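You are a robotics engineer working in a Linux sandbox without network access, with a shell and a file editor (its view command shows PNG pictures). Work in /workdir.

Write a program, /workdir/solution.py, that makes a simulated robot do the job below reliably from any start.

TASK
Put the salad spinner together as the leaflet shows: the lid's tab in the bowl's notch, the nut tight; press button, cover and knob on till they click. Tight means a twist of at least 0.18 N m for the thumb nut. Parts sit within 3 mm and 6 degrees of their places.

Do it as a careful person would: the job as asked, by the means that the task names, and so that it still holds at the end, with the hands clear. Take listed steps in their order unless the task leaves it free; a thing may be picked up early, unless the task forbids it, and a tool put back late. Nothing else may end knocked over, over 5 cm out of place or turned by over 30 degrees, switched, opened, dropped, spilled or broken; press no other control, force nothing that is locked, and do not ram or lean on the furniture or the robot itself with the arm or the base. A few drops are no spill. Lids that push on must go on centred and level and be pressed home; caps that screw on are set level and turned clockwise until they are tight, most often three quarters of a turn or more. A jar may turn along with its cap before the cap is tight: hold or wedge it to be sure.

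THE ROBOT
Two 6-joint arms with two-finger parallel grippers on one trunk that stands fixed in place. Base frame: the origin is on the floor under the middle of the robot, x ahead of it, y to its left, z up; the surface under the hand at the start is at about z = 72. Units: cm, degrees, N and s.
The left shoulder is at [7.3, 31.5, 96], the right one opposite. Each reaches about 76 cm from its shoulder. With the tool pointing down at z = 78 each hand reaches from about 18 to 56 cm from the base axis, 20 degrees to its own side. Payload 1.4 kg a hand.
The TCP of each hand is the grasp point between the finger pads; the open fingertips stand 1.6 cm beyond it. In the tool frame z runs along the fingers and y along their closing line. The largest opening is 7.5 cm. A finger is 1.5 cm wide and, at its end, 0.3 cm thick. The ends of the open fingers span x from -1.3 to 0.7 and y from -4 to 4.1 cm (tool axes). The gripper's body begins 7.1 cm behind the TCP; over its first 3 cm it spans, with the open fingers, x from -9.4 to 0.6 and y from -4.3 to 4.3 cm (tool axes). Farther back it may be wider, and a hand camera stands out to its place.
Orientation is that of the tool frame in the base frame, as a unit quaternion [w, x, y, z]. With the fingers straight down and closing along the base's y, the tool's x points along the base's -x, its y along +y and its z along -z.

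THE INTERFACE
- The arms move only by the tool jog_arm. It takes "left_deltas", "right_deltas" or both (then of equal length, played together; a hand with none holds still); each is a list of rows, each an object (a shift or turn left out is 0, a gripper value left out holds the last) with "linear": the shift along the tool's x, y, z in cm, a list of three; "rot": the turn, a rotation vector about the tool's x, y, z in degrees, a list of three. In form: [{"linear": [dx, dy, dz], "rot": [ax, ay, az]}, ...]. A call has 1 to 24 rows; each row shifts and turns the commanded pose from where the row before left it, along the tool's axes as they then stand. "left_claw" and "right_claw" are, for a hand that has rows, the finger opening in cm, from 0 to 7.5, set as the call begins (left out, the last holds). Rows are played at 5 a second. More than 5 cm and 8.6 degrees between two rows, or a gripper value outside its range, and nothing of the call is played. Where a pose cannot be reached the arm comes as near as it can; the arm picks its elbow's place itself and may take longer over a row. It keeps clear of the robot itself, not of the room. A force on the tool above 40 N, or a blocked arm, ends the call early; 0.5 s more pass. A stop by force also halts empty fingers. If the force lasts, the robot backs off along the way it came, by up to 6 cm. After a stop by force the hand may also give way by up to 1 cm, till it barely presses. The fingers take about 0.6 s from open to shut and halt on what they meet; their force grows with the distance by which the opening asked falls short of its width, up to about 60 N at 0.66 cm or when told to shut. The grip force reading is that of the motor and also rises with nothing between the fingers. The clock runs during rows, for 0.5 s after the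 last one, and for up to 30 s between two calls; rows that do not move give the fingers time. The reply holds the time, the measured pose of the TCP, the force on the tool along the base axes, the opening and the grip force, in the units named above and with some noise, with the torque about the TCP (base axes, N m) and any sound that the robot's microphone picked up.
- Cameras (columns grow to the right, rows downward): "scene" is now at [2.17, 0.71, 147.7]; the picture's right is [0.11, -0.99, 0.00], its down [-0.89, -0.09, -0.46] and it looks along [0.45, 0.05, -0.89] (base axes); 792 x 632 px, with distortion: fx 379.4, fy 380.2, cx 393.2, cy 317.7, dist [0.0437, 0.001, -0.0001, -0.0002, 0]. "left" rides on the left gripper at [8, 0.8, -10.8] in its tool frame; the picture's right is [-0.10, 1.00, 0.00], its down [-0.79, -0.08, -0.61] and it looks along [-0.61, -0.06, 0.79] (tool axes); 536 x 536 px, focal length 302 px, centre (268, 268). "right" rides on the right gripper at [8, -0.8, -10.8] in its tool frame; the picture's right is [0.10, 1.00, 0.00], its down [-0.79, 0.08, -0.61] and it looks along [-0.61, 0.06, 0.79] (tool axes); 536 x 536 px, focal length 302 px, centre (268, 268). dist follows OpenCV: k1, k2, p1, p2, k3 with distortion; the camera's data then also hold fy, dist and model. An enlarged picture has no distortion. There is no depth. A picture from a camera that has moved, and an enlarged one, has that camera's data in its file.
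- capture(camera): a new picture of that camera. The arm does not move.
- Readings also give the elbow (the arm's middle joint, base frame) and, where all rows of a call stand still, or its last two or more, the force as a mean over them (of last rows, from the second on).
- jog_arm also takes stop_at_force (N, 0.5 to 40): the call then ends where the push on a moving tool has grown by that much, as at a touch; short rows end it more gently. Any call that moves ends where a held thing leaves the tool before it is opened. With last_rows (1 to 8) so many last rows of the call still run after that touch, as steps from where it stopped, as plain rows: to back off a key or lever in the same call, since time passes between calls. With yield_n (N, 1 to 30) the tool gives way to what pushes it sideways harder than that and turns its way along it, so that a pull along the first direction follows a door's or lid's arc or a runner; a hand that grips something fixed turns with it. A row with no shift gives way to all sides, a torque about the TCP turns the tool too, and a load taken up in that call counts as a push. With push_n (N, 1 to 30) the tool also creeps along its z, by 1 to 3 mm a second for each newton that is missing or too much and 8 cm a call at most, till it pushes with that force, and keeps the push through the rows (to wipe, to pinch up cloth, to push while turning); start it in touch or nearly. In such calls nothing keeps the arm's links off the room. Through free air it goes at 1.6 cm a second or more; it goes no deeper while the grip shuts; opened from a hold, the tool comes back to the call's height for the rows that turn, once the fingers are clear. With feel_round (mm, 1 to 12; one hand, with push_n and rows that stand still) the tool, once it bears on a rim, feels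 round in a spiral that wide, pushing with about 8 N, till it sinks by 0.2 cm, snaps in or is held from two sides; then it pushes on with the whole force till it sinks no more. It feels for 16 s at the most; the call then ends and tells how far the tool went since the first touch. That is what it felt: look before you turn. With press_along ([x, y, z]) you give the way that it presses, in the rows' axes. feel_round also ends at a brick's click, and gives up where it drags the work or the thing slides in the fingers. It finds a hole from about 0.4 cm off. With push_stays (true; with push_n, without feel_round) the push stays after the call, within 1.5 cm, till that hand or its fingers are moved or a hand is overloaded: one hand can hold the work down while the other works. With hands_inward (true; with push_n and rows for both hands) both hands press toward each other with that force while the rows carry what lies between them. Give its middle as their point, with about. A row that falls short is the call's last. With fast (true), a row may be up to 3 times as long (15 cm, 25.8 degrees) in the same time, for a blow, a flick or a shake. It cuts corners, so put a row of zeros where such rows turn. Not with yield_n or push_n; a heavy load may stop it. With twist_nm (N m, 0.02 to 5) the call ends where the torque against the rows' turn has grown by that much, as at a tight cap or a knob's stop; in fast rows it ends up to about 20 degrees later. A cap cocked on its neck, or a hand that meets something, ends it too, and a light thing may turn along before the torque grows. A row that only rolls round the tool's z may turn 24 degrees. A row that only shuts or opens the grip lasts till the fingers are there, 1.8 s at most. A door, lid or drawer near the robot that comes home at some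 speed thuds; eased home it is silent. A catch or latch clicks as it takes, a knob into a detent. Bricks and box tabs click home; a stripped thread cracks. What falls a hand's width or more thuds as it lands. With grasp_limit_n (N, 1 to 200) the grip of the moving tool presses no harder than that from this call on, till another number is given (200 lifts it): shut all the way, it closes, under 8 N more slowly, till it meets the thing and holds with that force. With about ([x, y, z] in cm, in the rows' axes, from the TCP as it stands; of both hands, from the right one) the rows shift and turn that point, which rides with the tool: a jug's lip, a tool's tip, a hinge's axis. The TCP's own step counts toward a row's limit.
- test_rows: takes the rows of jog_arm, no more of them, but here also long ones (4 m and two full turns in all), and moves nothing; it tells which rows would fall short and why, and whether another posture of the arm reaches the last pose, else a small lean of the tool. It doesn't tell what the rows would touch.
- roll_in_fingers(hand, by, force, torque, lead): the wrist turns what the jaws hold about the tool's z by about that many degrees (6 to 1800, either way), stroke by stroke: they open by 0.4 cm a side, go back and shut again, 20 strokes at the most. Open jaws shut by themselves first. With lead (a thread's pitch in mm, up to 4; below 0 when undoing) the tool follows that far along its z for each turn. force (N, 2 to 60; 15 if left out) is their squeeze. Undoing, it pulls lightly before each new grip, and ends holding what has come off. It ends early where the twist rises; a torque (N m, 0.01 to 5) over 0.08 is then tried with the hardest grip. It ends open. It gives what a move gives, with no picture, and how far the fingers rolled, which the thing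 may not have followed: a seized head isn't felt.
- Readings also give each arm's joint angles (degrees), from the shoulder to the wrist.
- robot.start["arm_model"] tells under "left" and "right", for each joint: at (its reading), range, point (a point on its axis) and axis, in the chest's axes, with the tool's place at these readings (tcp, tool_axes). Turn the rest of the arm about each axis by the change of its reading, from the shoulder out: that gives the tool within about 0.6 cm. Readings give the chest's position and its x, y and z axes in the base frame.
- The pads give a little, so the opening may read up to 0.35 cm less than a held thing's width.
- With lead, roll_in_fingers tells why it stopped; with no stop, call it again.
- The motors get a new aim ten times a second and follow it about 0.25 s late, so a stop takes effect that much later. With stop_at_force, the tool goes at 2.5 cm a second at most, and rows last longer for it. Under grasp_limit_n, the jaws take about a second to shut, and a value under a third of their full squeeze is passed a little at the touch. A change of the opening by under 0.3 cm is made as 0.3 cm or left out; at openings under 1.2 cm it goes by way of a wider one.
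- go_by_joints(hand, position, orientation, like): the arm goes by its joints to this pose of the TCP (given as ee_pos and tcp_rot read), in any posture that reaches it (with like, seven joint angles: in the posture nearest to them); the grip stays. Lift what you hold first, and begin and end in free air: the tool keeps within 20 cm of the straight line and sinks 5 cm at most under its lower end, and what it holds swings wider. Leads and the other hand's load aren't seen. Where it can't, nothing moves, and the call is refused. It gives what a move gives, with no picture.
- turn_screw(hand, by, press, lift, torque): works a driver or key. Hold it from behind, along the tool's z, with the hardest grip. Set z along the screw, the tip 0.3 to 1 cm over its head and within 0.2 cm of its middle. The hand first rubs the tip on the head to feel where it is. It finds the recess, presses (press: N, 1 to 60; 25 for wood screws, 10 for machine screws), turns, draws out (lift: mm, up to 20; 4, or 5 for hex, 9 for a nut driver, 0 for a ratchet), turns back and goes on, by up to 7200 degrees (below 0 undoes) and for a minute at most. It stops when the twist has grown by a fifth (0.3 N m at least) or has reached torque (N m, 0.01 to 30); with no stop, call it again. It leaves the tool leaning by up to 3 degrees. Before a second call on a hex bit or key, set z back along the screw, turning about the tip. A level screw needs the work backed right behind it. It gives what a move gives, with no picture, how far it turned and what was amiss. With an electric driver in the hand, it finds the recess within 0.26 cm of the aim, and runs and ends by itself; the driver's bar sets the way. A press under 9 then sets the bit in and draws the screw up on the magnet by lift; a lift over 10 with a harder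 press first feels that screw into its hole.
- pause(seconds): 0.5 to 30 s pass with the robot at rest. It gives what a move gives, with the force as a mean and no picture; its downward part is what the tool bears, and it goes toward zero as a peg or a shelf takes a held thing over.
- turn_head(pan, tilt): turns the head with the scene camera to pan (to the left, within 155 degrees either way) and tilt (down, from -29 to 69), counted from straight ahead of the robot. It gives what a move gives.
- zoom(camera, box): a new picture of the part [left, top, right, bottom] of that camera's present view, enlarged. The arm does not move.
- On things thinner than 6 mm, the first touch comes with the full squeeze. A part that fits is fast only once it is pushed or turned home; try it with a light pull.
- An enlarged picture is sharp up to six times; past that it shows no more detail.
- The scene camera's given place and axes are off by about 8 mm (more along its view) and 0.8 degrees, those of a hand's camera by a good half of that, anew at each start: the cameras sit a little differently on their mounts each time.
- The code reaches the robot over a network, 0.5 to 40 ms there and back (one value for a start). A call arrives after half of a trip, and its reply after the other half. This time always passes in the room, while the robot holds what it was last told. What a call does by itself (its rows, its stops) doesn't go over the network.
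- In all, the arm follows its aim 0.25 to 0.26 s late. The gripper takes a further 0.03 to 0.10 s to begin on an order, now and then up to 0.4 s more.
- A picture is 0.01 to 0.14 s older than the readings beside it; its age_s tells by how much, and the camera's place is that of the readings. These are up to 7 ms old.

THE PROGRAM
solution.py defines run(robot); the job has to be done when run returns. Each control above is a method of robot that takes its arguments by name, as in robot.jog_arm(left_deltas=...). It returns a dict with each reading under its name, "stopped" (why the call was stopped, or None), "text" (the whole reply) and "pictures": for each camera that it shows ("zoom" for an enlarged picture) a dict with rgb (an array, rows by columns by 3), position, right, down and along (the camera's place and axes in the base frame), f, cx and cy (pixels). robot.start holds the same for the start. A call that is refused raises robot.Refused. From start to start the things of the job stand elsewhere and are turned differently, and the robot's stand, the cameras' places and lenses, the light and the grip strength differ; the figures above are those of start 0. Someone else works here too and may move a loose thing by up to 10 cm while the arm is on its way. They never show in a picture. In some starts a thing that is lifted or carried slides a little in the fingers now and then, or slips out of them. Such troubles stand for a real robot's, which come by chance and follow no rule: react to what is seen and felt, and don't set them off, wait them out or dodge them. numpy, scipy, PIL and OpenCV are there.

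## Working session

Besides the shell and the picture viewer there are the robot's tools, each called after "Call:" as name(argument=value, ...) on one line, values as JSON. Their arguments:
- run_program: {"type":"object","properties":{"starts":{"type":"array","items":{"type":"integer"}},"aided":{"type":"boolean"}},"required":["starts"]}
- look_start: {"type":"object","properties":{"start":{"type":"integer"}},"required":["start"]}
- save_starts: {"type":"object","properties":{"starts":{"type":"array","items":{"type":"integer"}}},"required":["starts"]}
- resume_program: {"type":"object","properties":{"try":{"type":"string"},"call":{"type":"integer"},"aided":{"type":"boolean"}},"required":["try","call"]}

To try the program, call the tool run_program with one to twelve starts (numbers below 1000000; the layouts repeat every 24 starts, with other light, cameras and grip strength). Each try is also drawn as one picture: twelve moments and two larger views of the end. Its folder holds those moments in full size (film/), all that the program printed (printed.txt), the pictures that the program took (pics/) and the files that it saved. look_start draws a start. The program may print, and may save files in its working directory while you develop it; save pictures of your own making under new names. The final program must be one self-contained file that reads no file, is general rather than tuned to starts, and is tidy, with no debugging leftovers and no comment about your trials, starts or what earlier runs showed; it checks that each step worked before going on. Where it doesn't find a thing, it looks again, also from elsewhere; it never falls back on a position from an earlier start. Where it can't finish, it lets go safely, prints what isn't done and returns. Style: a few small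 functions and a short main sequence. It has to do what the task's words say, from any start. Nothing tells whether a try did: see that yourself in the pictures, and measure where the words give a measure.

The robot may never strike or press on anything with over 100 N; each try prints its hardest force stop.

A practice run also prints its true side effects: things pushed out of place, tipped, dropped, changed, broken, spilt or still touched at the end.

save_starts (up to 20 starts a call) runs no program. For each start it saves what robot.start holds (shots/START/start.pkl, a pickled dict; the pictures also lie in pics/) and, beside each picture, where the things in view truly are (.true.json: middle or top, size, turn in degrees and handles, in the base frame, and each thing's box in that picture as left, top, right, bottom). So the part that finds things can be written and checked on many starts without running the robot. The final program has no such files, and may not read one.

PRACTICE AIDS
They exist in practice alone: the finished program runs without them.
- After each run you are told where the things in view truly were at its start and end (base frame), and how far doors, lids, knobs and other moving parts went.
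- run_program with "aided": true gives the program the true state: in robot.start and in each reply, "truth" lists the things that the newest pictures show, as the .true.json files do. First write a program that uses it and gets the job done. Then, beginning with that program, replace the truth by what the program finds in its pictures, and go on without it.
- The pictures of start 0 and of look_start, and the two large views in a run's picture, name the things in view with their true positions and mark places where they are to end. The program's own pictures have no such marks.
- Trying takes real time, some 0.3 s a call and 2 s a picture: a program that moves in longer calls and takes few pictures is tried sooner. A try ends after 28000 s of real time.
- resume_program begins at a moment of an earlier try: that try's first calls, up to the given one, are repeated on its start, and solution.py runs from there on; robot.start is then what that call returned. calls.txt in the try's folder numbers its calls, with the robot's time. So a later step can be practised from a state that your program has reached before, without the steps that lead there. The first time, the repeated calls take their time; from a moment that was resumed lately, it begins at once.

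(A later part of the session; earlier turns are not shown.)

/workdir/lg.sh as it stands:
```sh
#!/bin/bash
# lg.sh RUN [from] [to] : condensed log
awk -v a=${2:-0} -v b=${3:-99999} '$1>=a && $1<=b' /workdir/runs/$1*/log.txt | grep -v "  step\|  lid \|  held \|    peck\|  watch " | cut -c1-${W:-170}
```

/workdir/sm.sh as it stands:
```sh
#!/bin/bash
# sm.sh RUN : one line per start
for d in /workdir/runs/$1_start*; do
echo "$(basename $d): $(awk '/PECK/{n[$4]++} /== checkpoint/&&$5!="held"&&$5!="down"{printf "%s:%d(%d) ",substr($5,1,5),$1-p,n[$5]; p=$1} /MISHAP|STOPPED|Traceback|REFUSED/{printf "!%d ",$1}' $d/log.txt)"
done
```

Call:
run_program(starts=[43,41,47,26,54,79,56,62,63,48,58,68])

```text
start 43: the program ran to its end; ended at 820 s after 701 calls; force stops 0; side effects: none; picture: runs/054_start43/film.png
truly, at the start (base frame, cm): spinner basket middle [59.4, -27.2, 76.5], turned 3.0 degrees; drive plate middle [57.0, -48.0, 75.2], turned -90.0 degrees; spinner lid middle [61.1, 14.9, 76.0], turned 4.0 degrees; bearing bush middle [36.6, 29.0, 73.1], turned -94.0 degrees; small gear middle [38.6, 11.5, 73.6], turned 47.0 degrees; large gear middle [43.3, 24.3, 74.6], turned -138.0 degrees; crank arm middle [40.8, -40.7, 74.1], turned 67.0 degrees; brake button middle [41.4, 37.4, 73.2], turned -48.0 degrees; gear cover middle [36.0, -24.3, 74.2], turned -107.0 degrees; thumb nut middle [37.0, -53.5, 73.3], turned 145.0 degrees; crank knob middle [57.6, 32.2, 74.0], turned 153.0 degrees; right drying board middle [52.5, -38.0, 72.4], turned -90.0 degrees; left drying board middle [52.5, 20.5, 72.4], turned -90.0 degrees
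truly, at the end (base frame, cm): spinner basket middle [55.0, -7.2, 76.6], turned 19.0 degrees; drive plate middle [54.3, -6.9, 82.6], turned -7.0 degrees; spinner lid middle [53.9, -6.8, 84.8], turned -76.0 degrees; bearing bush middle [54.3, -6.9, 83.1], turned 112.0 degrees; small gear middle [38.6, 11.5, 73.6], turned 47.0 degrees; large gear middle [43.3, 24.3, 74.6], turned -138.0 degrees; crank arm middle [40.8, -40.7, 74.1], turned 67.0 degrees; brake button middle [41.4, 37.4, 73.2], turned -48.0 degrees; gear cover middle [36.0, -24.3, 74.2], turned -107.0 degrees; thumb nut middle [37.0, -53.5, 73.3], turned 145.0 degrees; crank knob middle [57.6, 32.2, 74.0], turned 153.0 degrees
bush: it has slipped; trying again
while clearing the hands: the right arm stopped in row 7 (right hand): the held thing left the tool; the commanded pose is now the measured one
bush: it does not sit right; trying again
bush: the lid is out of sight; trying again
bush: the lid is out of sight; trying again
bush: it does not sit right; trying again
bush: the lid is out of sight; trying again
bush: it does not sit right; trying again
bush: it does not sit right; trying again
Stopped: no way was found to mount the bush
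Not done: bush, small gear, large gear, button, cover, crank, nut, knob, tightening the nut
real time 959 s, cpu 162 s, calls 701

start 41: the program ran to its end; ended at 1495 s after 1239 calls; force stops 0; side effects: none; picture: runs/054_start41/film.png
truly, at the start (base frame, cm): spinner basket middle [55.7, -23.3, 76.5], turned -84.0 degrees; drive plate middle [67.4, -44.3, 75.2], turned 155.0 degrees; spinner lid middle [60.5, 24.1, 76.0], turned -88.0 degrees; bearing bush middle [45.2, 16.2, 73.5], turned -88.0 degrees; small gear middle [49.2, 40.1, 73.6], turned 11.0 degrees; large gear middle [45.5, 27.8, 74.6], turned -60.0 degrees; crank arm middle [38.1, -36.5, 74.1], turned -80.0 degrees; brake button middle [37.1, 31.0, 73.2], turned -144.0 degrees; gear cover middle [35.8, -18.5, 74.3], turned 147.0 degrees; thumb nut middle [39.1, -53.2, 73.3], turned -19.0 degrees; crank knob middle [61.0, 37.1, 74.0], turned 50.0 degrees; right drying board middle [52.4, -33.7, 72.4], turned -84.0 degrees
truly, at the end (base frame, cm): spinner basket middle [54.6, -2.5, 76.6], turned -59.0 degrees; spinner lid middle [54.4, -2.5, 84.4], turned -93.0 degrees; bearing bush middle [54.5, -2.5, 82.3], turned -97.0 degrees; small gear middle [54.5, -2.5, 83.9], turned -65.0 degrees; large gear middle [54.4, -6.0, 84.8], turned -87.0 degrees; crank arm middle [54.7, -8.5, 87.0], turned -84.0 degrees; brake button middle [54.9, 3.5, 83.5], turned -175.0 degrees; gear cover middle [54.4, -4.5, 83.8], turned -93.0 degrees; thumb nut middle [54.3, -5.9, 87.3], turned 3.0 degrees; crank knob middle [55.0, -11.4, 88.3], turned -58.0 degrees
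cover: it does not sit right; trying again
The spinner is together.
real time 2131 s, cpu 210 s, calls 1239

start 47: the program ran to its end; ended at 1474 s after 1142 calls; force stops 0; side effects: none; picture: runs/054_start47/film.png
truly, at the start (base frame, cm): spinner basket middle [56.1, -18.6, 76.5], turned -89.0 degrees; drive plate middle [60.9, -41.1, 75.2], turned -176.0 degrees; spinner lid middle [56.7, 26.2, 76.0], turned -101.0 degrees; bearing bush middle [35.6, 21.7, 73.1], turned 179.0 degrees; small gear middle [43.5, 26.6, 73.6], turned -52.0 degrees; large gear middle [38.2, 38.6, 74.3], turned 143.0 degrees; crank arm middle [40.3, -33.0, 74.1], turned 44.0 degrees; brake button middle [47.7, 41.0, 74.0], turned -3.0 degrees; gear cover middle [38.7, 2.5, 73.6], turned 74.0 degrees; thumb nut middle [37.7, -42.3, 73.5], turned 153.0 degrees; crank knob middle [55.3, 44.5, 74.0], turned 7.0 degrees; right drying board middle [51.8, -28.7, 72.4], turned -89.0 degrees; left drying board middle [53.4, 31.9, 72.4], turned -101.0 degrees
truly, at the end (base frame, cm): spinner basket middle [54.6, 2.7, 76.6], turned -65.0 degrees; spinner lid middle [54.4, 2.7, 84.4], turned -91.0 degrees; bearing bush middle [54.6, 2.7, 82.3], turned -170.0 degrees; small gear middle [54.7, 2.6, 83.9], turned -112.0 degrees; large gear middle [54.6, -0.8, 84.8], turned 83.0 degrees; crank arm middle [54.2, -3.3, 87.0], turned -99.0 degrees; brake button middle [54.7, 8.7, 83.5], turned -44.0 degrees; gear cover middle [54.6, 0.7, 83.8], turned -91.0 degrees; thumb nut middle [54.6, -0.7, 87.3], turned -179.0 degrees; crank knob middle [53.8, -6.2, 88.3], turned -167.0 degrees
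The spinner is together.
real time 1980 s, cpu 192 s, calls 1142

start 26: the program ran to its end; ended at 1506 s after 1212 calls; force stops 0; side effects: none; picture: runs/054_start26/film.png
truly, at the start (base frame, cm): spinner basket middle [55.1, -19.4, 76.5], turned -89.0 degrees; drive plate middle [60.6, -42.6, 75.2], turned -135.0 degrees; spinner lid middle [58.4, 26.7, 76.0], turned -87.0 degrees; bearing bush middle [38.3, 30.0, 73.1], turned -29.0 degrees; small gear middle [38.5, 20.0, 73.3], turned -87.0 degrees; large gear middle [37.1, 45.7, 74.3], turned 8.0 degrees; crank arm middle [40.4, -25.5, 74.1], turned 146.0 degrees; brake button middle [43.8, 44.2, 74.0], turned -34.0 degrees; gear cover middle [35.9, 7.0, 73.6], turned 134.0 degrees; thumb nut middle [37.4, -43.0, 73.5], turned -26.0 degrees; crank knob middle [51.5, 39.9, 74.0], turned 47.0 degrees; left drying board middle [53.8, 31.5, 72.4], turned -87.0 degrees; spinner bowl middle [55.0, 3.0, 76.9], turned -90.0 degrees; right drying board middle [50.8, -29.5, 72.4], turned -89.0 degrees
truly, at the end (base frame, cm): spinner basket middle [54.5, 2.7, 76.6], turned -59.0 degrees; spinner lid middle [54.3, 2.6, 84.4], turned -91.0 degrees; bearing bush middle [54.5, 2.6, 82.3], turned -65.0 degrees; small gear middle [54.5, 2.7, 83.9], turned -95.0 degrees; large gear middle [54.5, -0.9, 84.8], turned -87.0 degrees; crank arm middle [54.7, -3.5, 87.0], turned -86.0 degrees; brake button middle [54.6, 8.6, 83.5], turned -82.0 degrees; gear cover middle [54.5, 0.5, 83.8], turned -90.0 degrees; thumb nut middle [54.5, -0.9, 87.3], turned 14.0 degrees; crank knob middle [54.9, -6.4, 88.3], turned 127.0 degrees
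The spinner is together.
real time 2086 s, cpu 212 s, calls 1212

start 54: the program ran to its end; ended at 1255 s after 975 calls; force stops 0; side effects: none; picture: runs/054_start54/film.png
truly, at the start (base frame, cm): spinner basket middle [57.4, -24.0, 76.5], turned -87.0 degrees; drive plate middle [58.6, -45.8, 75.2], turned -112.0 degrees; spinner lid middle [56.8, 20.5, 76.0], turned -90.0 degrees; bearing bush middle [42.6, 14.8, 73.5], turned -133.0 degrees; small gear middle [45.0, 41.7, 73.3], turned -172.0 degrees; large gear middle [36.2, 31.1, 74.3], turned -15.0 degrees; crank arm middle [41.3, -38.0, 74.1], turned -18.0 degrees; brake button middle [45.5, 36.1, 74.0], turned 99.0 degrees; gear cover middle [35.8, -20.0, 74.2], turned -34.0 degrees; thumb nut middle [37.1, -44.8, 72.7], turned 158.0 degrees; crank knob middle [50.5, 33.6, 74.0], turned 77.0 degrees; left drying board middle [52.5, 25.5, 72.4], turned -90.0 degrees; spinner bowl middle [55.0, -2.0, 76.9], turned -90.0 degrees; right drying board middle [53.5, -34.2, 72.4], turned -87.0 degrees
truly, at the end (base frame, cm): spinner basket middle [54.6, -2.4, 76.6], turned -75.0 degrees; drive plate middle [54.5, -2.4, 82.1], turned -63.0 degrees; spinner lid middle [54.3, -2.4, 84.4], turned -93.0 degrees; bearing bush middle [54.5, -2.4, 82.3], turned -156.0 degrees; small gear middle [54.5, -2.4, 83.9], turned 125.0 degrees; large gear middle [54.3, -5.8, 84.8], turned -9.0 degrees; crank arm middle [54.1, -8.4, 87.0], turned -95.0 degrees; brake button middle [54.8, 3.6, 83.5], turned 51.0 degrees; gear cover middle [54.4, -4.4, 83.8], turned -93.0 degrees; thumb nut middle [54.3, -5.8, 87.3], turned -157.0 degrees; crank knob middle [53.8, -11.3, 88.3], turned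 -56.0 degrees
The spinner is together.
real time 1799 s, cpu 171 s, calls 975

start 79: the program ran to its end; ended at 1399 s after 1124 calls; force stops 0; side effects: none; picture: runs/054_start79/film.png
truly, at the start (base frame, cm): spinner basket middle [57.0, -33.0, 76.5], turned -90.0 degrees; drive plate middle [54.3, -53.4, 75.2], turned 2.0 degrees; spinner lid middle [58.0, 15.7, 76.0], turned -88.0 degrees; bearing bush middle [41.0, 6.0, 73.5], turned -76.0 degrees; small gear middle [44.1, 13.1, 73.6], turned -85.0 degrees; large gear middle [42.3, 22.7, 74.6], turned -88.0 degrees; crank arm middle [40.1, -38.0, 74.1], turned -49.0 degrees; brake button middle [45.5, 31.6, 74.0], turned -86.0 degrees; gear cover middle [35.1, -24.9, 74.0], turned 51.0 degrees; thumb nut middle [37.1, -55.6, 73.3], turned -63.0 degrees; crank knob middle [64.2, 29.9, 74.0], turned -133.0 degrees; right drying board middle [52.5, -43.0, 72.4], turned -90.0 degrees; left drying board middle [53.6, 20.6, 72.4], turned -88.0 degrees
truly, at the end (base frame, cm): spinner basket middle [54.5, -12.6, 76.6], turned -63.0 degrees; spinner lid middle [54.2, -12.7, 84.4], turned -93.0 degrees; bearing bush middle [54.4, -12.6, 82.3], turned -172.0 degrees; small gear middle [54.4, -12.6, 83.9], turned -115.0 degrees; large gear middle [54.3, -16.2, 84.8], turned -100.0 degrees; crank arm middle [53.8, -18.8, 87.0], turned -102.0 degrees; brake button middle [54.7, -6.7, 83.5], turned -127.0 degrees; gear cover middle [54.3, -14.7, 83.8], turned -93.0 degrees; thumb nut middle [54.2, -16.1, 87.3], turned -59.0 degrees; crank knob middle [53.2, -21.6, 88.3], turned -134.0 degrees; right drying board middle [52.5, -43.0, 72.4], turned -90.0 degrees
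bush: it does not sit right; trying again
The spinner is together.
real time 1969 s, cpu 184 s, calls 1124

start 56: the program ran to its end; ended at 1415 s after 1116 calls; force stops 0; side effects: none; picture: runs/054_start56/film.png
truly, at the start (base frame, cm): spinner basket middle [57.0, -33.0, 76.5], turned -88.0 degrees; drive plate middle [66.6, -57.0, 75.2], turned 60.0 degrees; spinner lid middle [61.2, 9.8, 76.0], turned -2.0 degrees; bearing bush middle [41.2, 22.3, 73.5], turned 117.0 degrees; small gear middle [40.0, 4.8, 73.6], turned 166.0 degrees; large gear middle [39.4, 29.2, 74.6], turned 74.0 degrees; crank arm middle [37.8, -41.2, 74.1], turned -40.0 degrees; brake button middle [46.7, 24.8, 74.0], turned -72.0 degrees; gear cover middle [37.3, -13.5, 73.6], turned -62.0 degrees; thumb nut middle [40.2, -57.6, 73.5], turned -137.0 degrees; crank knob middle [63.7, 23.8, 74.0], turned 144.0 degrees; right drying board middle [52.9, -43.2, 72.4], turned -88.0 degrees; left drying board middle [52.5, 15.5, 72.4], turned -90.0 degrees
truly, at the end (base frame, cm): spinner basket middle [54.4, -12.3, 76.6], turned -71.0 degrees; spinner lid middle [54.1, -12.4, 84.4], turned -93.0 degrees; bearing bush middle [54.3, -12.4, 82.3], turned 61.0 degrees; small gear middle [54.4, -12.4, 83.9], turned 125.0 degrees; large gear middle [54.1, -15.9, 84.8], turned -12.0 degrees; crank arm middle [53.3, -18.4, 87.0], turned -107.0 degrees; brake button middle [54.6, -6.4, 83.5], turned -105.0 degrees; gear cover middle [54.2, -14.5, 83.8], turned -93.0 degrees; thumb nut middle [54.1, -15.9, 87.3], turned -100.0 degrees; crank knob middle [52.5, -21.1, 88.3], turned -148.0 degrees; right drying board middle [52.9, -43.2, 72.4], turned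 -88.0 degrees
The spinner is together.
real time 2002 s, cpu 189 s, calls 1116

start 62: the program ran to its end; ended at 1375 s after 1071 calls; force stops 0; side effects: none; picture: runs/054_start62/film.png
truly, at the start (base frame, cm): spinner basket middle [57.0, -33.0, 76.5], turned -90.0 degrees; drive plate middle [56.7, -54.3, 75.2], turned -173.0 degrees; spinner lid middle [55.8, 13.3, 76.0], turned -88.0 degrees; bearing bush middle [46.1, 29.3, 73.5], turned 57.0 degrees; small gear middle [39.5, 9.1, 73.6], turned 77.0 degrees; large gear middle [36.5, 22.4, 74.6], turned 3.0 degrees; crank arm middle [38.3, -44.7, 74.1], turned -178.0 degrees; brake button middle [39.4, 31.3, 74.0], turned -154.0 degrees; gear cover middle [36.1, -30.7, 74.2], turned -1.0 degrees; thumb nut middle [42.0, -49.5, 73.5], turned 142.0 degrees; crank knob middle [55.4, 29.3, 74.0], turned -179.0 degrees; spinner bowl middle [55.0, -12.0, 76.9], turned -90.0 degrees; right drying board middle [52.5, -43.0, 72.4], turned -90.0 degrees; left drying board middle [51.3, 18.1, 72.4], turned -88.0 degrees
truly, at the end (base frame, cm): spinner basket middle [54.3, -12.4, 76.6], turned -81.0 degrees; spinner lid middle [54.1, -12.4, 84.4], turned -94.0 degrees; bearing bush middle [54.2, -12.4, 82.3], turned -31.0 degrees; small gear middle [54.3, -12.4, 83.9], turned 62.0 degrees; large gear middle [54.1, -16.0, 84.8], turned -10.0 degrees; crank arm middle [53.5, -18.5, 87.0], turned -103.0 degrees; brake button middle [54.7, -6.5, 83.5], turned 170.0 degrees; gear cover middle [54.1, -14.5, 83.8], turned -94.0 degrees; thumb nut middle [54.0, -15.9, 87.3], turned 162.0 degrees; crank knob middle [52.9, -21.3, 88.3], turned -177.0 degrees; right drying board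 middle [52.5, -43.0, 72.4], turned -90.0 degrees
basket: it is not where it was; trying again
bush: it is not where it was; trying again
The spinner is together.
real time 1928 s, cpu 191 s, calls 1071

start 63: the program ran to its end; ended at 1578 s after 1245 calls; force stops 0; side effects: none; picture: runs/054_start63/film.png
truly, at the start (base frame, cm): spinner basket middle [56.8, -33.0, 76.5], turned -88.0 degrees; drive plate middle [58.7, -55.5, 75.2], turned 106.0 degrees; spinner lid middle [58.8, 11.6, 76.0], turned -89.0 degrees; bearing bush middle [39.2, 2.3, 73.2], turned 96.0 degrees; small gear middle [43.4, 10.8, 73.6], turned -89.0 degrees; large gear middle [49.3, 28.7, 74.6], turned 179.0 degrees; crank arm middle [40.5, -40.3, 74.1], turned 58.0 degrees; brake button middle [42.3, 37.4, 73.2], turned -83.0 degrees; gear cover middle [35.0, -21.8, 74.0], turned 90.0 degrees; thumb nut middle [36.2, -51.9, 72.7], turned -180.0 degrees; crank knob middle [64.5, 28.6, 74.0], turned 52.0 degrees; right drying board middle [52.6, -43.1, 72.4], turned -88.0 degrees; left drying board middle [54.5, 16.5, 72.4], turned -89.0 degrees
truly, at the end (base frame, cm): spinner basket middle [54.4, -12.4, 76.6], turned -62.0 degrees; spinner lid middle [54.2, -12.4, 84.4], turned -94.0 degrees; small gear middle [54.4, -12.3, 83.9], turned -118.0 degrees; large gear middle [54.2, -15.9, 84.8], turned 82.0 degrees; crank arm middle [53.8, -18.5, 87.0], turned -99.0 degrees; brake button middle [54.8, -6.4, 83.5], turned -51.0 degrees; gear cover middle [54.3, -14.5, 83.8], turned -95.0 degrees; thumb nut middle [54.2, -15.9, 87.3], turned -155.0 degrees; crank knob middle [53.3, -21.4, 88.3], turned 176.0 degrees; right drying board middle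 [52.6, -43.1, 72.4], turned -88.0 degrees
knob: the right arm stopped (right hand): the held thing left the tool; the commanded pose is now the measured one; trying again
The spinner is together.
real time 2095 s, cpu 206 s, calls 1245

start 48: the program ran to its end; ended at 1317 s after 1038 calls; force stops 0; side effects: none; picture: runs/054_start48/film.png
truly, at the start (base frame, cm): spinner basket middle [58.3, -13.8, 76.5], turned -86.0 degrees; drive plate middle [57.7, -37.7, 75.2], turned 83.0 degrees; spinner lid middle [56.3, 30.5, 76.0], turned -94.0 degrees; bearing bush middle [38.3, 24.3, 73.5], turned 130.0 degrees; small gear middle [44.7, 45.8, 73.6], turned -143.0 degrees; large gear middle [38.6, 40.0, 74.6], turned -15.0 degrees; crank arm middle [37.7, -18.5, 73.8], turned -67.0 degrees; brake button middle [31.4, 53.2, 73.2], turned 22.0 degrees; gear cover middle [39.3, 8.0, 73.6], turned -76.0 degrees; thumb nut middle [41.1, -39.5, 73.5], turned -150.0 degrees; crank knob middle [57.4, 45.3, 74.0], turned 139.0 degrees; spinner bowl middle [55.0, 8.0, 76.9], turned -90.0 degrees; right drying board middle [54.5, -24.1, 72.4], turned -86.0 degrees; left drying board middle [52.4, 35.8, 72.4], turned -94.0 degrees
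truly, at the end (base frame, cm): spinner basket middle [54.6, 7.7, 76.6], turned -67.0 degrees; spinner lid middle [54.4, 7.7, 84.4], turned -88.0 degrees; bearing bush middle [54.7, 7.7, 82.3], turned 118.0 degrees; small gear middle [54.7, 7.7, 83.9], turned -148.0 degrees; large gear middle [54.7, 4.2, 84.8], turned -93.0 degrees; crank arm middle [54.7, 1.6, 87.0], turned -92.0 degrees; brake button middle [54.4, 13.7, 83.5], turned 11.0 degrees; gear cover middle [54.6, 5.7, 83.8], turned -89.0 degrees; thumb nut middle [54.7, 4.2, 87.3], turned -121.0 degrees; crank knob middle [54.5, -1.3, 88.3], turned -9.0 degrees
The spinner is together.
real time 1895 s, cpu 174 s, calls 1038

start 58: the program ran to its end; ended at 1569 s after 1241 calls; force stops 0; side effects: none; picture: runs/054_start58/film.png
truly, at the start (base frame, cm): spinner basket middle [55.0, -22.9, 76.5], turned -91.0 degrees; drive plate middle [62.7, -43.9, 75.2], turned 155.0 degrees; spinner lid middle [55.8, 19.9, 76.0], turned -89.0 degrees; bearing bush middle [36.0, 12.1, 73.1], turned 132.0 degrees; small gear middle [42.8, 18.6, 73.6], turned 121.0 degrees; large gear middle [39.7, 30.0, 74.6], turned -91.0 degrees; crank arm middle [39.2, -22.8, 74.1], turned 142.0 degrees; brake button middle [42.8, 46.0, 73.2], turned 43.0 degrees; gear cover middle [35.4, -11.5, 74.0], turned 4.0 degrees; thumb nut middle [36.2, -38.8, 73.5], turned -36.0 degrees; left drying board middle [51.5, 24.9, 72.4], turned -89.0 degrees; right drying board middle [50.4, -32.9, 72.4], turned -91.0 degrees; spinner bowl middle [55.0, -2.0, 76.9], turned -90.0 degrees
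truly, at the end (base frame, cm): spinner basket middle [54.4, -2.4, 76.6], turned -86.0 degrees; spinner lid middle [54.2, -2.2, 84.4], turned -93.0 degrees; bearing bush middle [54.4, -2.3, 82.3], turned 83.0 degrees; small gear middle [54.3, -2.3, 83.9], turned 123.0 degrees; large gear middle [54.2, -5.8, 84.8], turned -96.0 degrees; crank arm middle [54.0, -8.4, 87.0], turned -92.0 degrees; brake button middle [54.7, 3.7, 83.5], turned 25.0 degrees; gear cover middle [54.3, -4.3, 83.8], turned -92.0 degrees; thumb nut middle [54.2, -5.7, 87.3], turned -7.0 degrees; crank knob middle [53.9, -11.3, 88.3], turned -38.0 degrees; right drying board middle [50.4, -32.9, 72.4], turned -91.0 degrees
button: it is not where it was; trying again
The spinner is together.
real time 2085 s, cpu 207 s, calls 1241

start 68: the program ran to its end; ended at 35 s after 32 calls; force stops 0; side effects: none; picture: runs/054_start68/film.png
truly, at the start (base frame, cm): spinner basket middle [62.9, -29.5, 76.5], turned -93.0 degrees; drive plate middle [71.1, -52.3, 75.2], turned 148.0 degrees; spinner lid middle [64.4, 18.3, 76.0], turned -80.0 degrees; bearing bush middle [45.3, 6.4, 72.7], turned -85.0 degrees; small gear middle [49.2, 15.2, 73.6], turned -80.0 degrees; large gear middle [43.0, 20.1, 74.2], turned 89.0 degrees; crank arm middle [42.2, -39.1, 73.9], turned -121.0 degrees; brake button middle [49.8, 31.4, 74.0], turned 135.0 degrees; gear cover middle [42.0, -12.7, 73.6], turned -78.0 degrees; thumb nut middle [41.9, -52.2, 73.2], turned 113.0 degrees; crank knob middle [55.0, 35.3, 74.0], turned 162.0 degrees; spinner bowl middle [60.0, -7.0, 76.9], turned -90.0 degrees
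truly, at the end (base frame, cm): spinner basket middle [62.9, -29.5, 76.5], turned -93.0 degrees; drive plate middle [71.1, -52.3, 75.2], turned 148.0 degrees; spinner lid middle [64.4, 18.3, 76.0], turned -80.0 degrees; bearing bush middle [45.3, 6.4, 72.7], turned -85.0 degrees; small gear middle [49.2, 15.2, 73.6], turned -80.0 degrees; large gear middle [43.0, 20.1, 74.2], turned 89.0 degrees; crank arm middle [42.2, -39.1, 73.9], turned -121.0 degrees; brake button middle [49.8, 31.4, 74.0], turned 135.0 degrees; gear cover middle [42.0, -12.7, 73.6], turned -78.0 degrees; thumb nut middle [41.9, -52.2, 73.2], turned 113.0 degrees; crank knob middle [55.0, 35.3, 74.0], turned 162.0 degrees
Stopped: the left arm cannot reach there
Not done: basket, drive plate, lid, bush, small gear, large gear, button, cover, crank, nut, knob, tightening the nut
real time 94 s, cpu 15 s, calls 32
```

```bash
cd /workdir
./sm.sh 054; W=200 ./lg.sh 054_start68 | tail -12; W=200 ./lg.sh 054_start43 230 420 | head -90
```

```text
054_start26: surve:66(0) baske:78(3) drive:57(2) lid:65(2) bush:95(2) small:56(1) large:53(2) butto:50(1) cover:134(4) crank:90(2) nut:47(1) tight:304(0) knob:117(2) 
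054_start41: surve:65(0) baske:62(2) drive:55(2) lid:85(3) bush:53(2) small:53(1) large:67(2) butto:54(1) !677 cover:188(8) crank:58(2) nut:102(1) tight:308(0) knob:89(1) 
054_start43: surve:81(0) baske:49(2) drive:50(2) lid:57(2) !347 !351 !417 !429 !466 !546 !555 !631 !698 !701 
054_start47: surve:67(0) baske:60(2) drive:48(2) lid:49(2) bush:85(2) small:44(1) large:56(2) butto:48(1) cover:124(4) crank:96(2) nut:47(1) tight:293(0) knob:125(1) 
054_start48: surve:64(0) baske:53(2) drive:55(2) lid:56(2) bush:57(2) small:51(1) large:61(2) butto:49(1) cover:82(4) crank:58(2) nut:47(1) tight:312(0) knob:93(1) 
054_start54: surve:64(0) baske:48(2) drive:53(2) lid:55(2) bush:54(2) small:43(1) large:52(2) butto:52(1) cover:90(4) crank:61(2) nut:46(1) tight:273(0) knob:84(1) 
054_start56: surve:64(0) baske:53(2) drive:55(2) lid:55(2) bush:57(2) small:45(1) large:94(2) butto:50(1) cover:159(6) crank:56(2) nut:52(1) tight:283(0) knob:93(1) 
054_start58: surve:65(0) baske:56(2) drive:56(2) lid:52(2) bush:89(2) small:41(1) large:54(2) !421 butto:138(1) cover:178(8) crank:90(2) nut:58(1) tight:279(0) knob:85(1) 
054_start62: surve:65(0) !75 baske:70(2) drive:49(2) lid:56(2) !254 bush:70(2) small:52(1) large:58(2) butto:52(1) cover:83(4) crank:51(2) nut:48(1) tight:283(0) knob:134(1) 
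054_start63: surve:65(0) baske:51(2) drive:54(2) lid:58(2) bush:97(2) small:50(1) large:96(2) butto:88(1) cover:106(5) crank:99(2) nut:46(1) tight:298(0) !1188 knob:137(2) 
054_start68: !30 
054_start79: surve:65(0) baske:51(2) drive:53(2) lid:52(2) !280 bush:125(4) small:50(1) large:70(2) butto:53(1) cover:83(5) crank:55(2) nut:48(1) tight:328(0) knob:91(1) 
   6   11    REPLY capture ['taken']
   8   11   find basket [ 63.9 -28.5  76. ] 0.90 (62.70 -29.42 72.41 t0.2 y-0.4)
  10   11   find drive plate [63.6 18.  73.7] 0.22 (61.93 17.65 73.08 t12.1 y-3.9)
  11   11   find drive plate [ 70.5 -54.   73.7] 0.78 (70.81 -52.11 73.32 t0.2 y58.2)
  13   11   find lid [63.  18.  73.8] 0.85 (64.04 18.50 73.64 t0.2 y-79.8)
  15   11   find bowl [59.6  -7.28 76.97] 0.81 (59.67 -7.10 72.05 t0.1 y-90.0)
  17   11   find cover [ 41.1 -12.6  74.5] 0.91 (41.74 -12.83 72.11 t0.0 y-78.0)
  19   11   find crank [ 42.6 -39.6  73.2] 0.92 (43.68 -37.03 72.99 t13.4 y-121.6)
  21   11   find large gear [42.6 19.8 73.5] 0.66 (42.81 19.85 72.98 t12.4 y-1.2)
  23   11   find large gear [42.6 19.8 73.5] 0.65 (42.79 19.84 73.01 t12.5 y-1.2)
  30   31   find large gear [39.9 18.  73.5] 0.63 (39.90 18.18 73.84 t5.9 y-1.7)
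  30   31   STOPPED the left arm cannot reach there
 237  260   INSPECT lid 0.84 (55.05 -7.90 82.32 t0.0 y-89.1) [0.08 0.   0.09] yaw 0.05
 237  260 == checkpoint lid real 379 cpu 60
 238  260   track lid 0.84 [ 0.01 -0.08  0.    0.01 -0.08  0.07]
 239  260   refind bush 0.90 (36.91 28.13 72.61 t24.0 y-1.9)
 239  260   swivel True 3.53 0.99 (55.05 -7.90 82.31 t0.0 y-105.2)
 239  260   swivel right 0.06 [ 3.67 -0.37  3.39] [ 21.01  51.07 -29.68 -43.01   3.16   7.47]
 256  283   gripped 0.67 want 0.76 [ 0.11  0.03 -0.05  0.11 -2.04 -0.02]
 257  284   slid [ 0.01 -0.12  0.21 -0.    0.24  0.81] [6.4, 1.9, 1.5]
 258  285   slid [-0.06 -0.33  0.65 -0.5   0.4   1.23] [8.1, 1.3, 3.1]
 259  286   slid [-0.13  0.09 -0.11 -0.14  0.46  1.14] [6.7, 3.4, 1.5]
 260  286   slid [-0.16 -0.38  0.86 -1.14  0.34  1.16] [7.7, 2.3, 2.0]
 261  287   slid [-0.2  -0.28  0.73 -1.3   0.29  0.99] [5.8, 1.9, 1.0]
 262  288   slid [-0.27 -0.03  0.28 -1.17  0.27  1.02] [7.3, 2.5, 0.9]
 263  289   slid [-0.36  0.11  0.05 -1.19  0.35  1.25] [8.1, 1.8, 0.5]
 264  289   slid [-0.35 -0.17  0.62 -1.86  0.12  1.29] [8.1, 1.2, 0.9]
 272  300   track lid 0.84 [-0.09 -0.18 -0.02  0.02 -0.22 -2.71]
 273  300   refind bush 0.91 (36.91 28.14 72.60 t23.5 y-1.6)
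 273  300   swivel False 2.49 0.99 (54.96 -8.08 82.31 t0.0 y-105.2)
 274  300   plan bush left to (34.50 0.50 72.80 t0.0 y-45.0) cost 2.04 q [ -4.15  22.61  50.27 -94.3    3.92   1.66] [-45.4   55.36 -13.2  -40.18   2.21  -0.14] grip [0.2  0.   2.14]
 278  310   sight bush 0.89 (37.28 28.36 72.31 t23.3 y-1.2) [ 0.47  0.31 -0.5   0.15  0.16  0.07]
 282  314   sight bush 0.84 (37.29 28.53 72.22 t23.3 y-1.9) [ 0.01  0.17 -0.08  0.2  -0.01  0.09]
 286  317   sight bush 0.84 (37.34 28.38 72.23 t23.4 y-1.2) [ 0.05 -0.15  0.   -0.04 -0.08 -0.02]
 287  319   at grip [-0.   -0.03  0.06 -0.5  -0.72  0.03]
 289  322   gripped 3.07 want 3.20 [-0.1  -0.03  0.04 -0.62 -0.5   0.04]
 292  324 == checkpoint held bush real 441 cpu 68
 301  337   laid (34.41 0.51 72.14 t0.8 y-45.1) lowest 72.12
 309  349   track lid 0.84 [-0.02  0.   -0.    0.02 -0.17  0.02]
 310  349   refind bush 0.92 (34.39 0.56 72.08 t0.1 y-45.0)
 310  349   swivel False 2.49 0.99 (54.94 -8.08 82.31 t0.0 y-105.2)
 310  349   plan bush right home cost 0.53 q [  47.63   36.48   32.36 -100.99   -2.42   -3.71] [ 26.42  45.43 -11.6  -65.16  -8.46 -12.45] grip [-0.   -0.66  1.99]
 315  360   sight bush 0.83 (34.43 0.88 72.20 t0.4 y-44.6) [ 0.18  0.32 -0.2   0.3  -0.02  0.  ]
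 319  364   sight bush 0.80 (34.40 0.85 72.20 t0.5 y-43.9) [-0.03 -0.03 -0.    0.01  0.16  0.  ]
 322  366   sight bush 0.74 (34.37 0.96 72.21 t0.5 y-48.1) [-0.03  0.12  0.02  0.05 -0.13 -0.  ]
 324  368   at grip [-0.04  0.02 -0.08  0.18 -0.11  0.18]
 326  371   gripped 3.07 want 3.20 [ 0.01  0.02 -0.06  0.18 -0.26  0.18]
 329  373 == checkpoint held bush real 476 cpu 72
 335  381   align [ 0.17 -0.02  0.68 -0.39 -1.   -0.15]
 337  382   align [ 0.15  0.01  0.33 -0.11 -0.65 -0.44]
 339  383   align [-0.08  0.   -0.04  0.03  0.3  -0.6 ]
 343  386   PECK bush 3.05 to [-0.29 -0.01  2.22  0.05 -0.33 -0.55]
 345  387   align [-0.16 -0.01  0.31  0.19  0.2  -0.44]
 347  388   MISHAP bush it has slipped
 351  394    REPLY jog_arm ['stopped in row 7 (right hand): the held thing left the tool; the commanded pose is now the measured one']
 351  394   MISHAP clearing the right arm stopped in row 7 (right hand): the held thing left the tool; the commanded pose is now the measured one
 359  405   track lid 0.27 [-1.51  0.59  0.   -0.02 -0.11 19.86]
 360  405   track lid 0.34 [-1.85  0.73 -0.   -0.02 -0.07 16.46]
 361  405   refind bush 0.30 (53.58 -7.48 83.04 t5.9 y-77.1)
 363  405   find bush [60.  -8.7 73.2] 0.71 (52.81 -7.35 82.93 t9.7 y2.5)
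 363  405   swivel False 2.49 0.99 (54.94 -8.08 82.31 t0.0 y-105.2)
 363  405   plan bush right home cost 0.71 q [ 26.9   49.91 -24.72 -47.21  -8.82 -25.22] [ 26.42  45.43 -11.6  -65.16  -8.46 -12.45] grip [-0.66  0.    1.99]
 368  418   sight bush 0.72 (53.10 -7.45 82.90 t9.1 y2.6) [-0.05 -0.06  0.41 -0.1  -0.63 -0.02]
 372  423   sight bush 0.62 (53.04 -7.27 82.83 t10.6 y7.2) [-0.06  0.18 -0.07  0.16  1.51  0.05]
 375  426   sight bush 0.63 (53.23 -7.45 82.84 t10.5 y2.9) [ 0.19 -0.18  0.   -0.1  -0.11  0.01]
 379  430   at grip [-0.13 -0.25 -0.16  2.13  0.29  0.67]
 381  433   gripped 2.99 want 3.20 [-0.09 -0.01 -0.16  2.55  0.18  0.87]
 385  436 == checkpoint held bush real 549 cpu 84
 393  444   align [ 0.06 -0.21  0.24 -0.12 -1.28 -1.19]
 395  445   align [-0.03  0.06 -0.15  0.37 -0.6   0.16]
 400  449   PECK bush 3.05 to [ 0.32 -0.34  1.94 -0.6  -2.75  0.19]
 402  450   align [-0.04 -0.1  -0.04  0.28 -0.73  0.24]
 407  453   PECK bush 1.65 to [ 0.03 -0.16  0.85 -0.21 -1.13  0.43]
 412  456   down [ 0.1  -0.16  0.57 -0.19 -1.22  0.55]
 412  456 == checkpoint down bush real 579 cpu 88
 417  460   INSPECT bush 0.83 (55.02 -8.09 82.23 t2.8 y12.6) [0.08 0.52 2.85] yaw 0.40
 417  460   MISHAP bush it does not sit right
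```

```bash
cd /workdir && ls && wc -l src/*.py
```

```text
an1.py
an10.py
an2.py
an20.py
an21.py
an22.py
an23.py
an24.py
an25.py
an26.py
an27.py
an28.py
an3.py
an30.py
an31.py
an32.py
an33.py
an34.py
an35.py
an36.py
an37.py
an38.py
an39.py
an4.py
an40.py
an41.py
an42.py
an43.sh
an44.py
an45.py
an46.py
an47.py
an48.py
an49.py
an5.py
an50.py
an51.py
an52.py
an6.py
an7.py
an8.py
an9.py
build.py
calib.py
calib2.py
calib3.py
calib_f.py
dev.py
e50.py
e51.py
e52.py
e53.py
ed.py
lg.sh
mont.py
mv.py
pics
plot.py
runs
shots
show.py
sm.sh
solution.py
src
src_ctx10
src_ctx3
src_ctx6
src_ctx7
src_ctx8
src_ctx9
start0
v
   307 src/arm.py
   124 src/debug.py
    13 src/exp1.py
    32 src/exp2.py
    12 src/exp3.py
    25 src/exp4.py
    16 src/exp5.py
    11 src/exp_a.py
    22 src/exp_base.py
    30 src/exp_ins.py
    11 src/exp_put.py
    12 src/exp_t.py
   662 src/job.py
   100 src/kin.py
    68 src/models.py
    26 src/params.py
    91 src/parts.py
   177 src/plan.py
   120 src/survey.py
   233 src/vis.py
  2092 total
```

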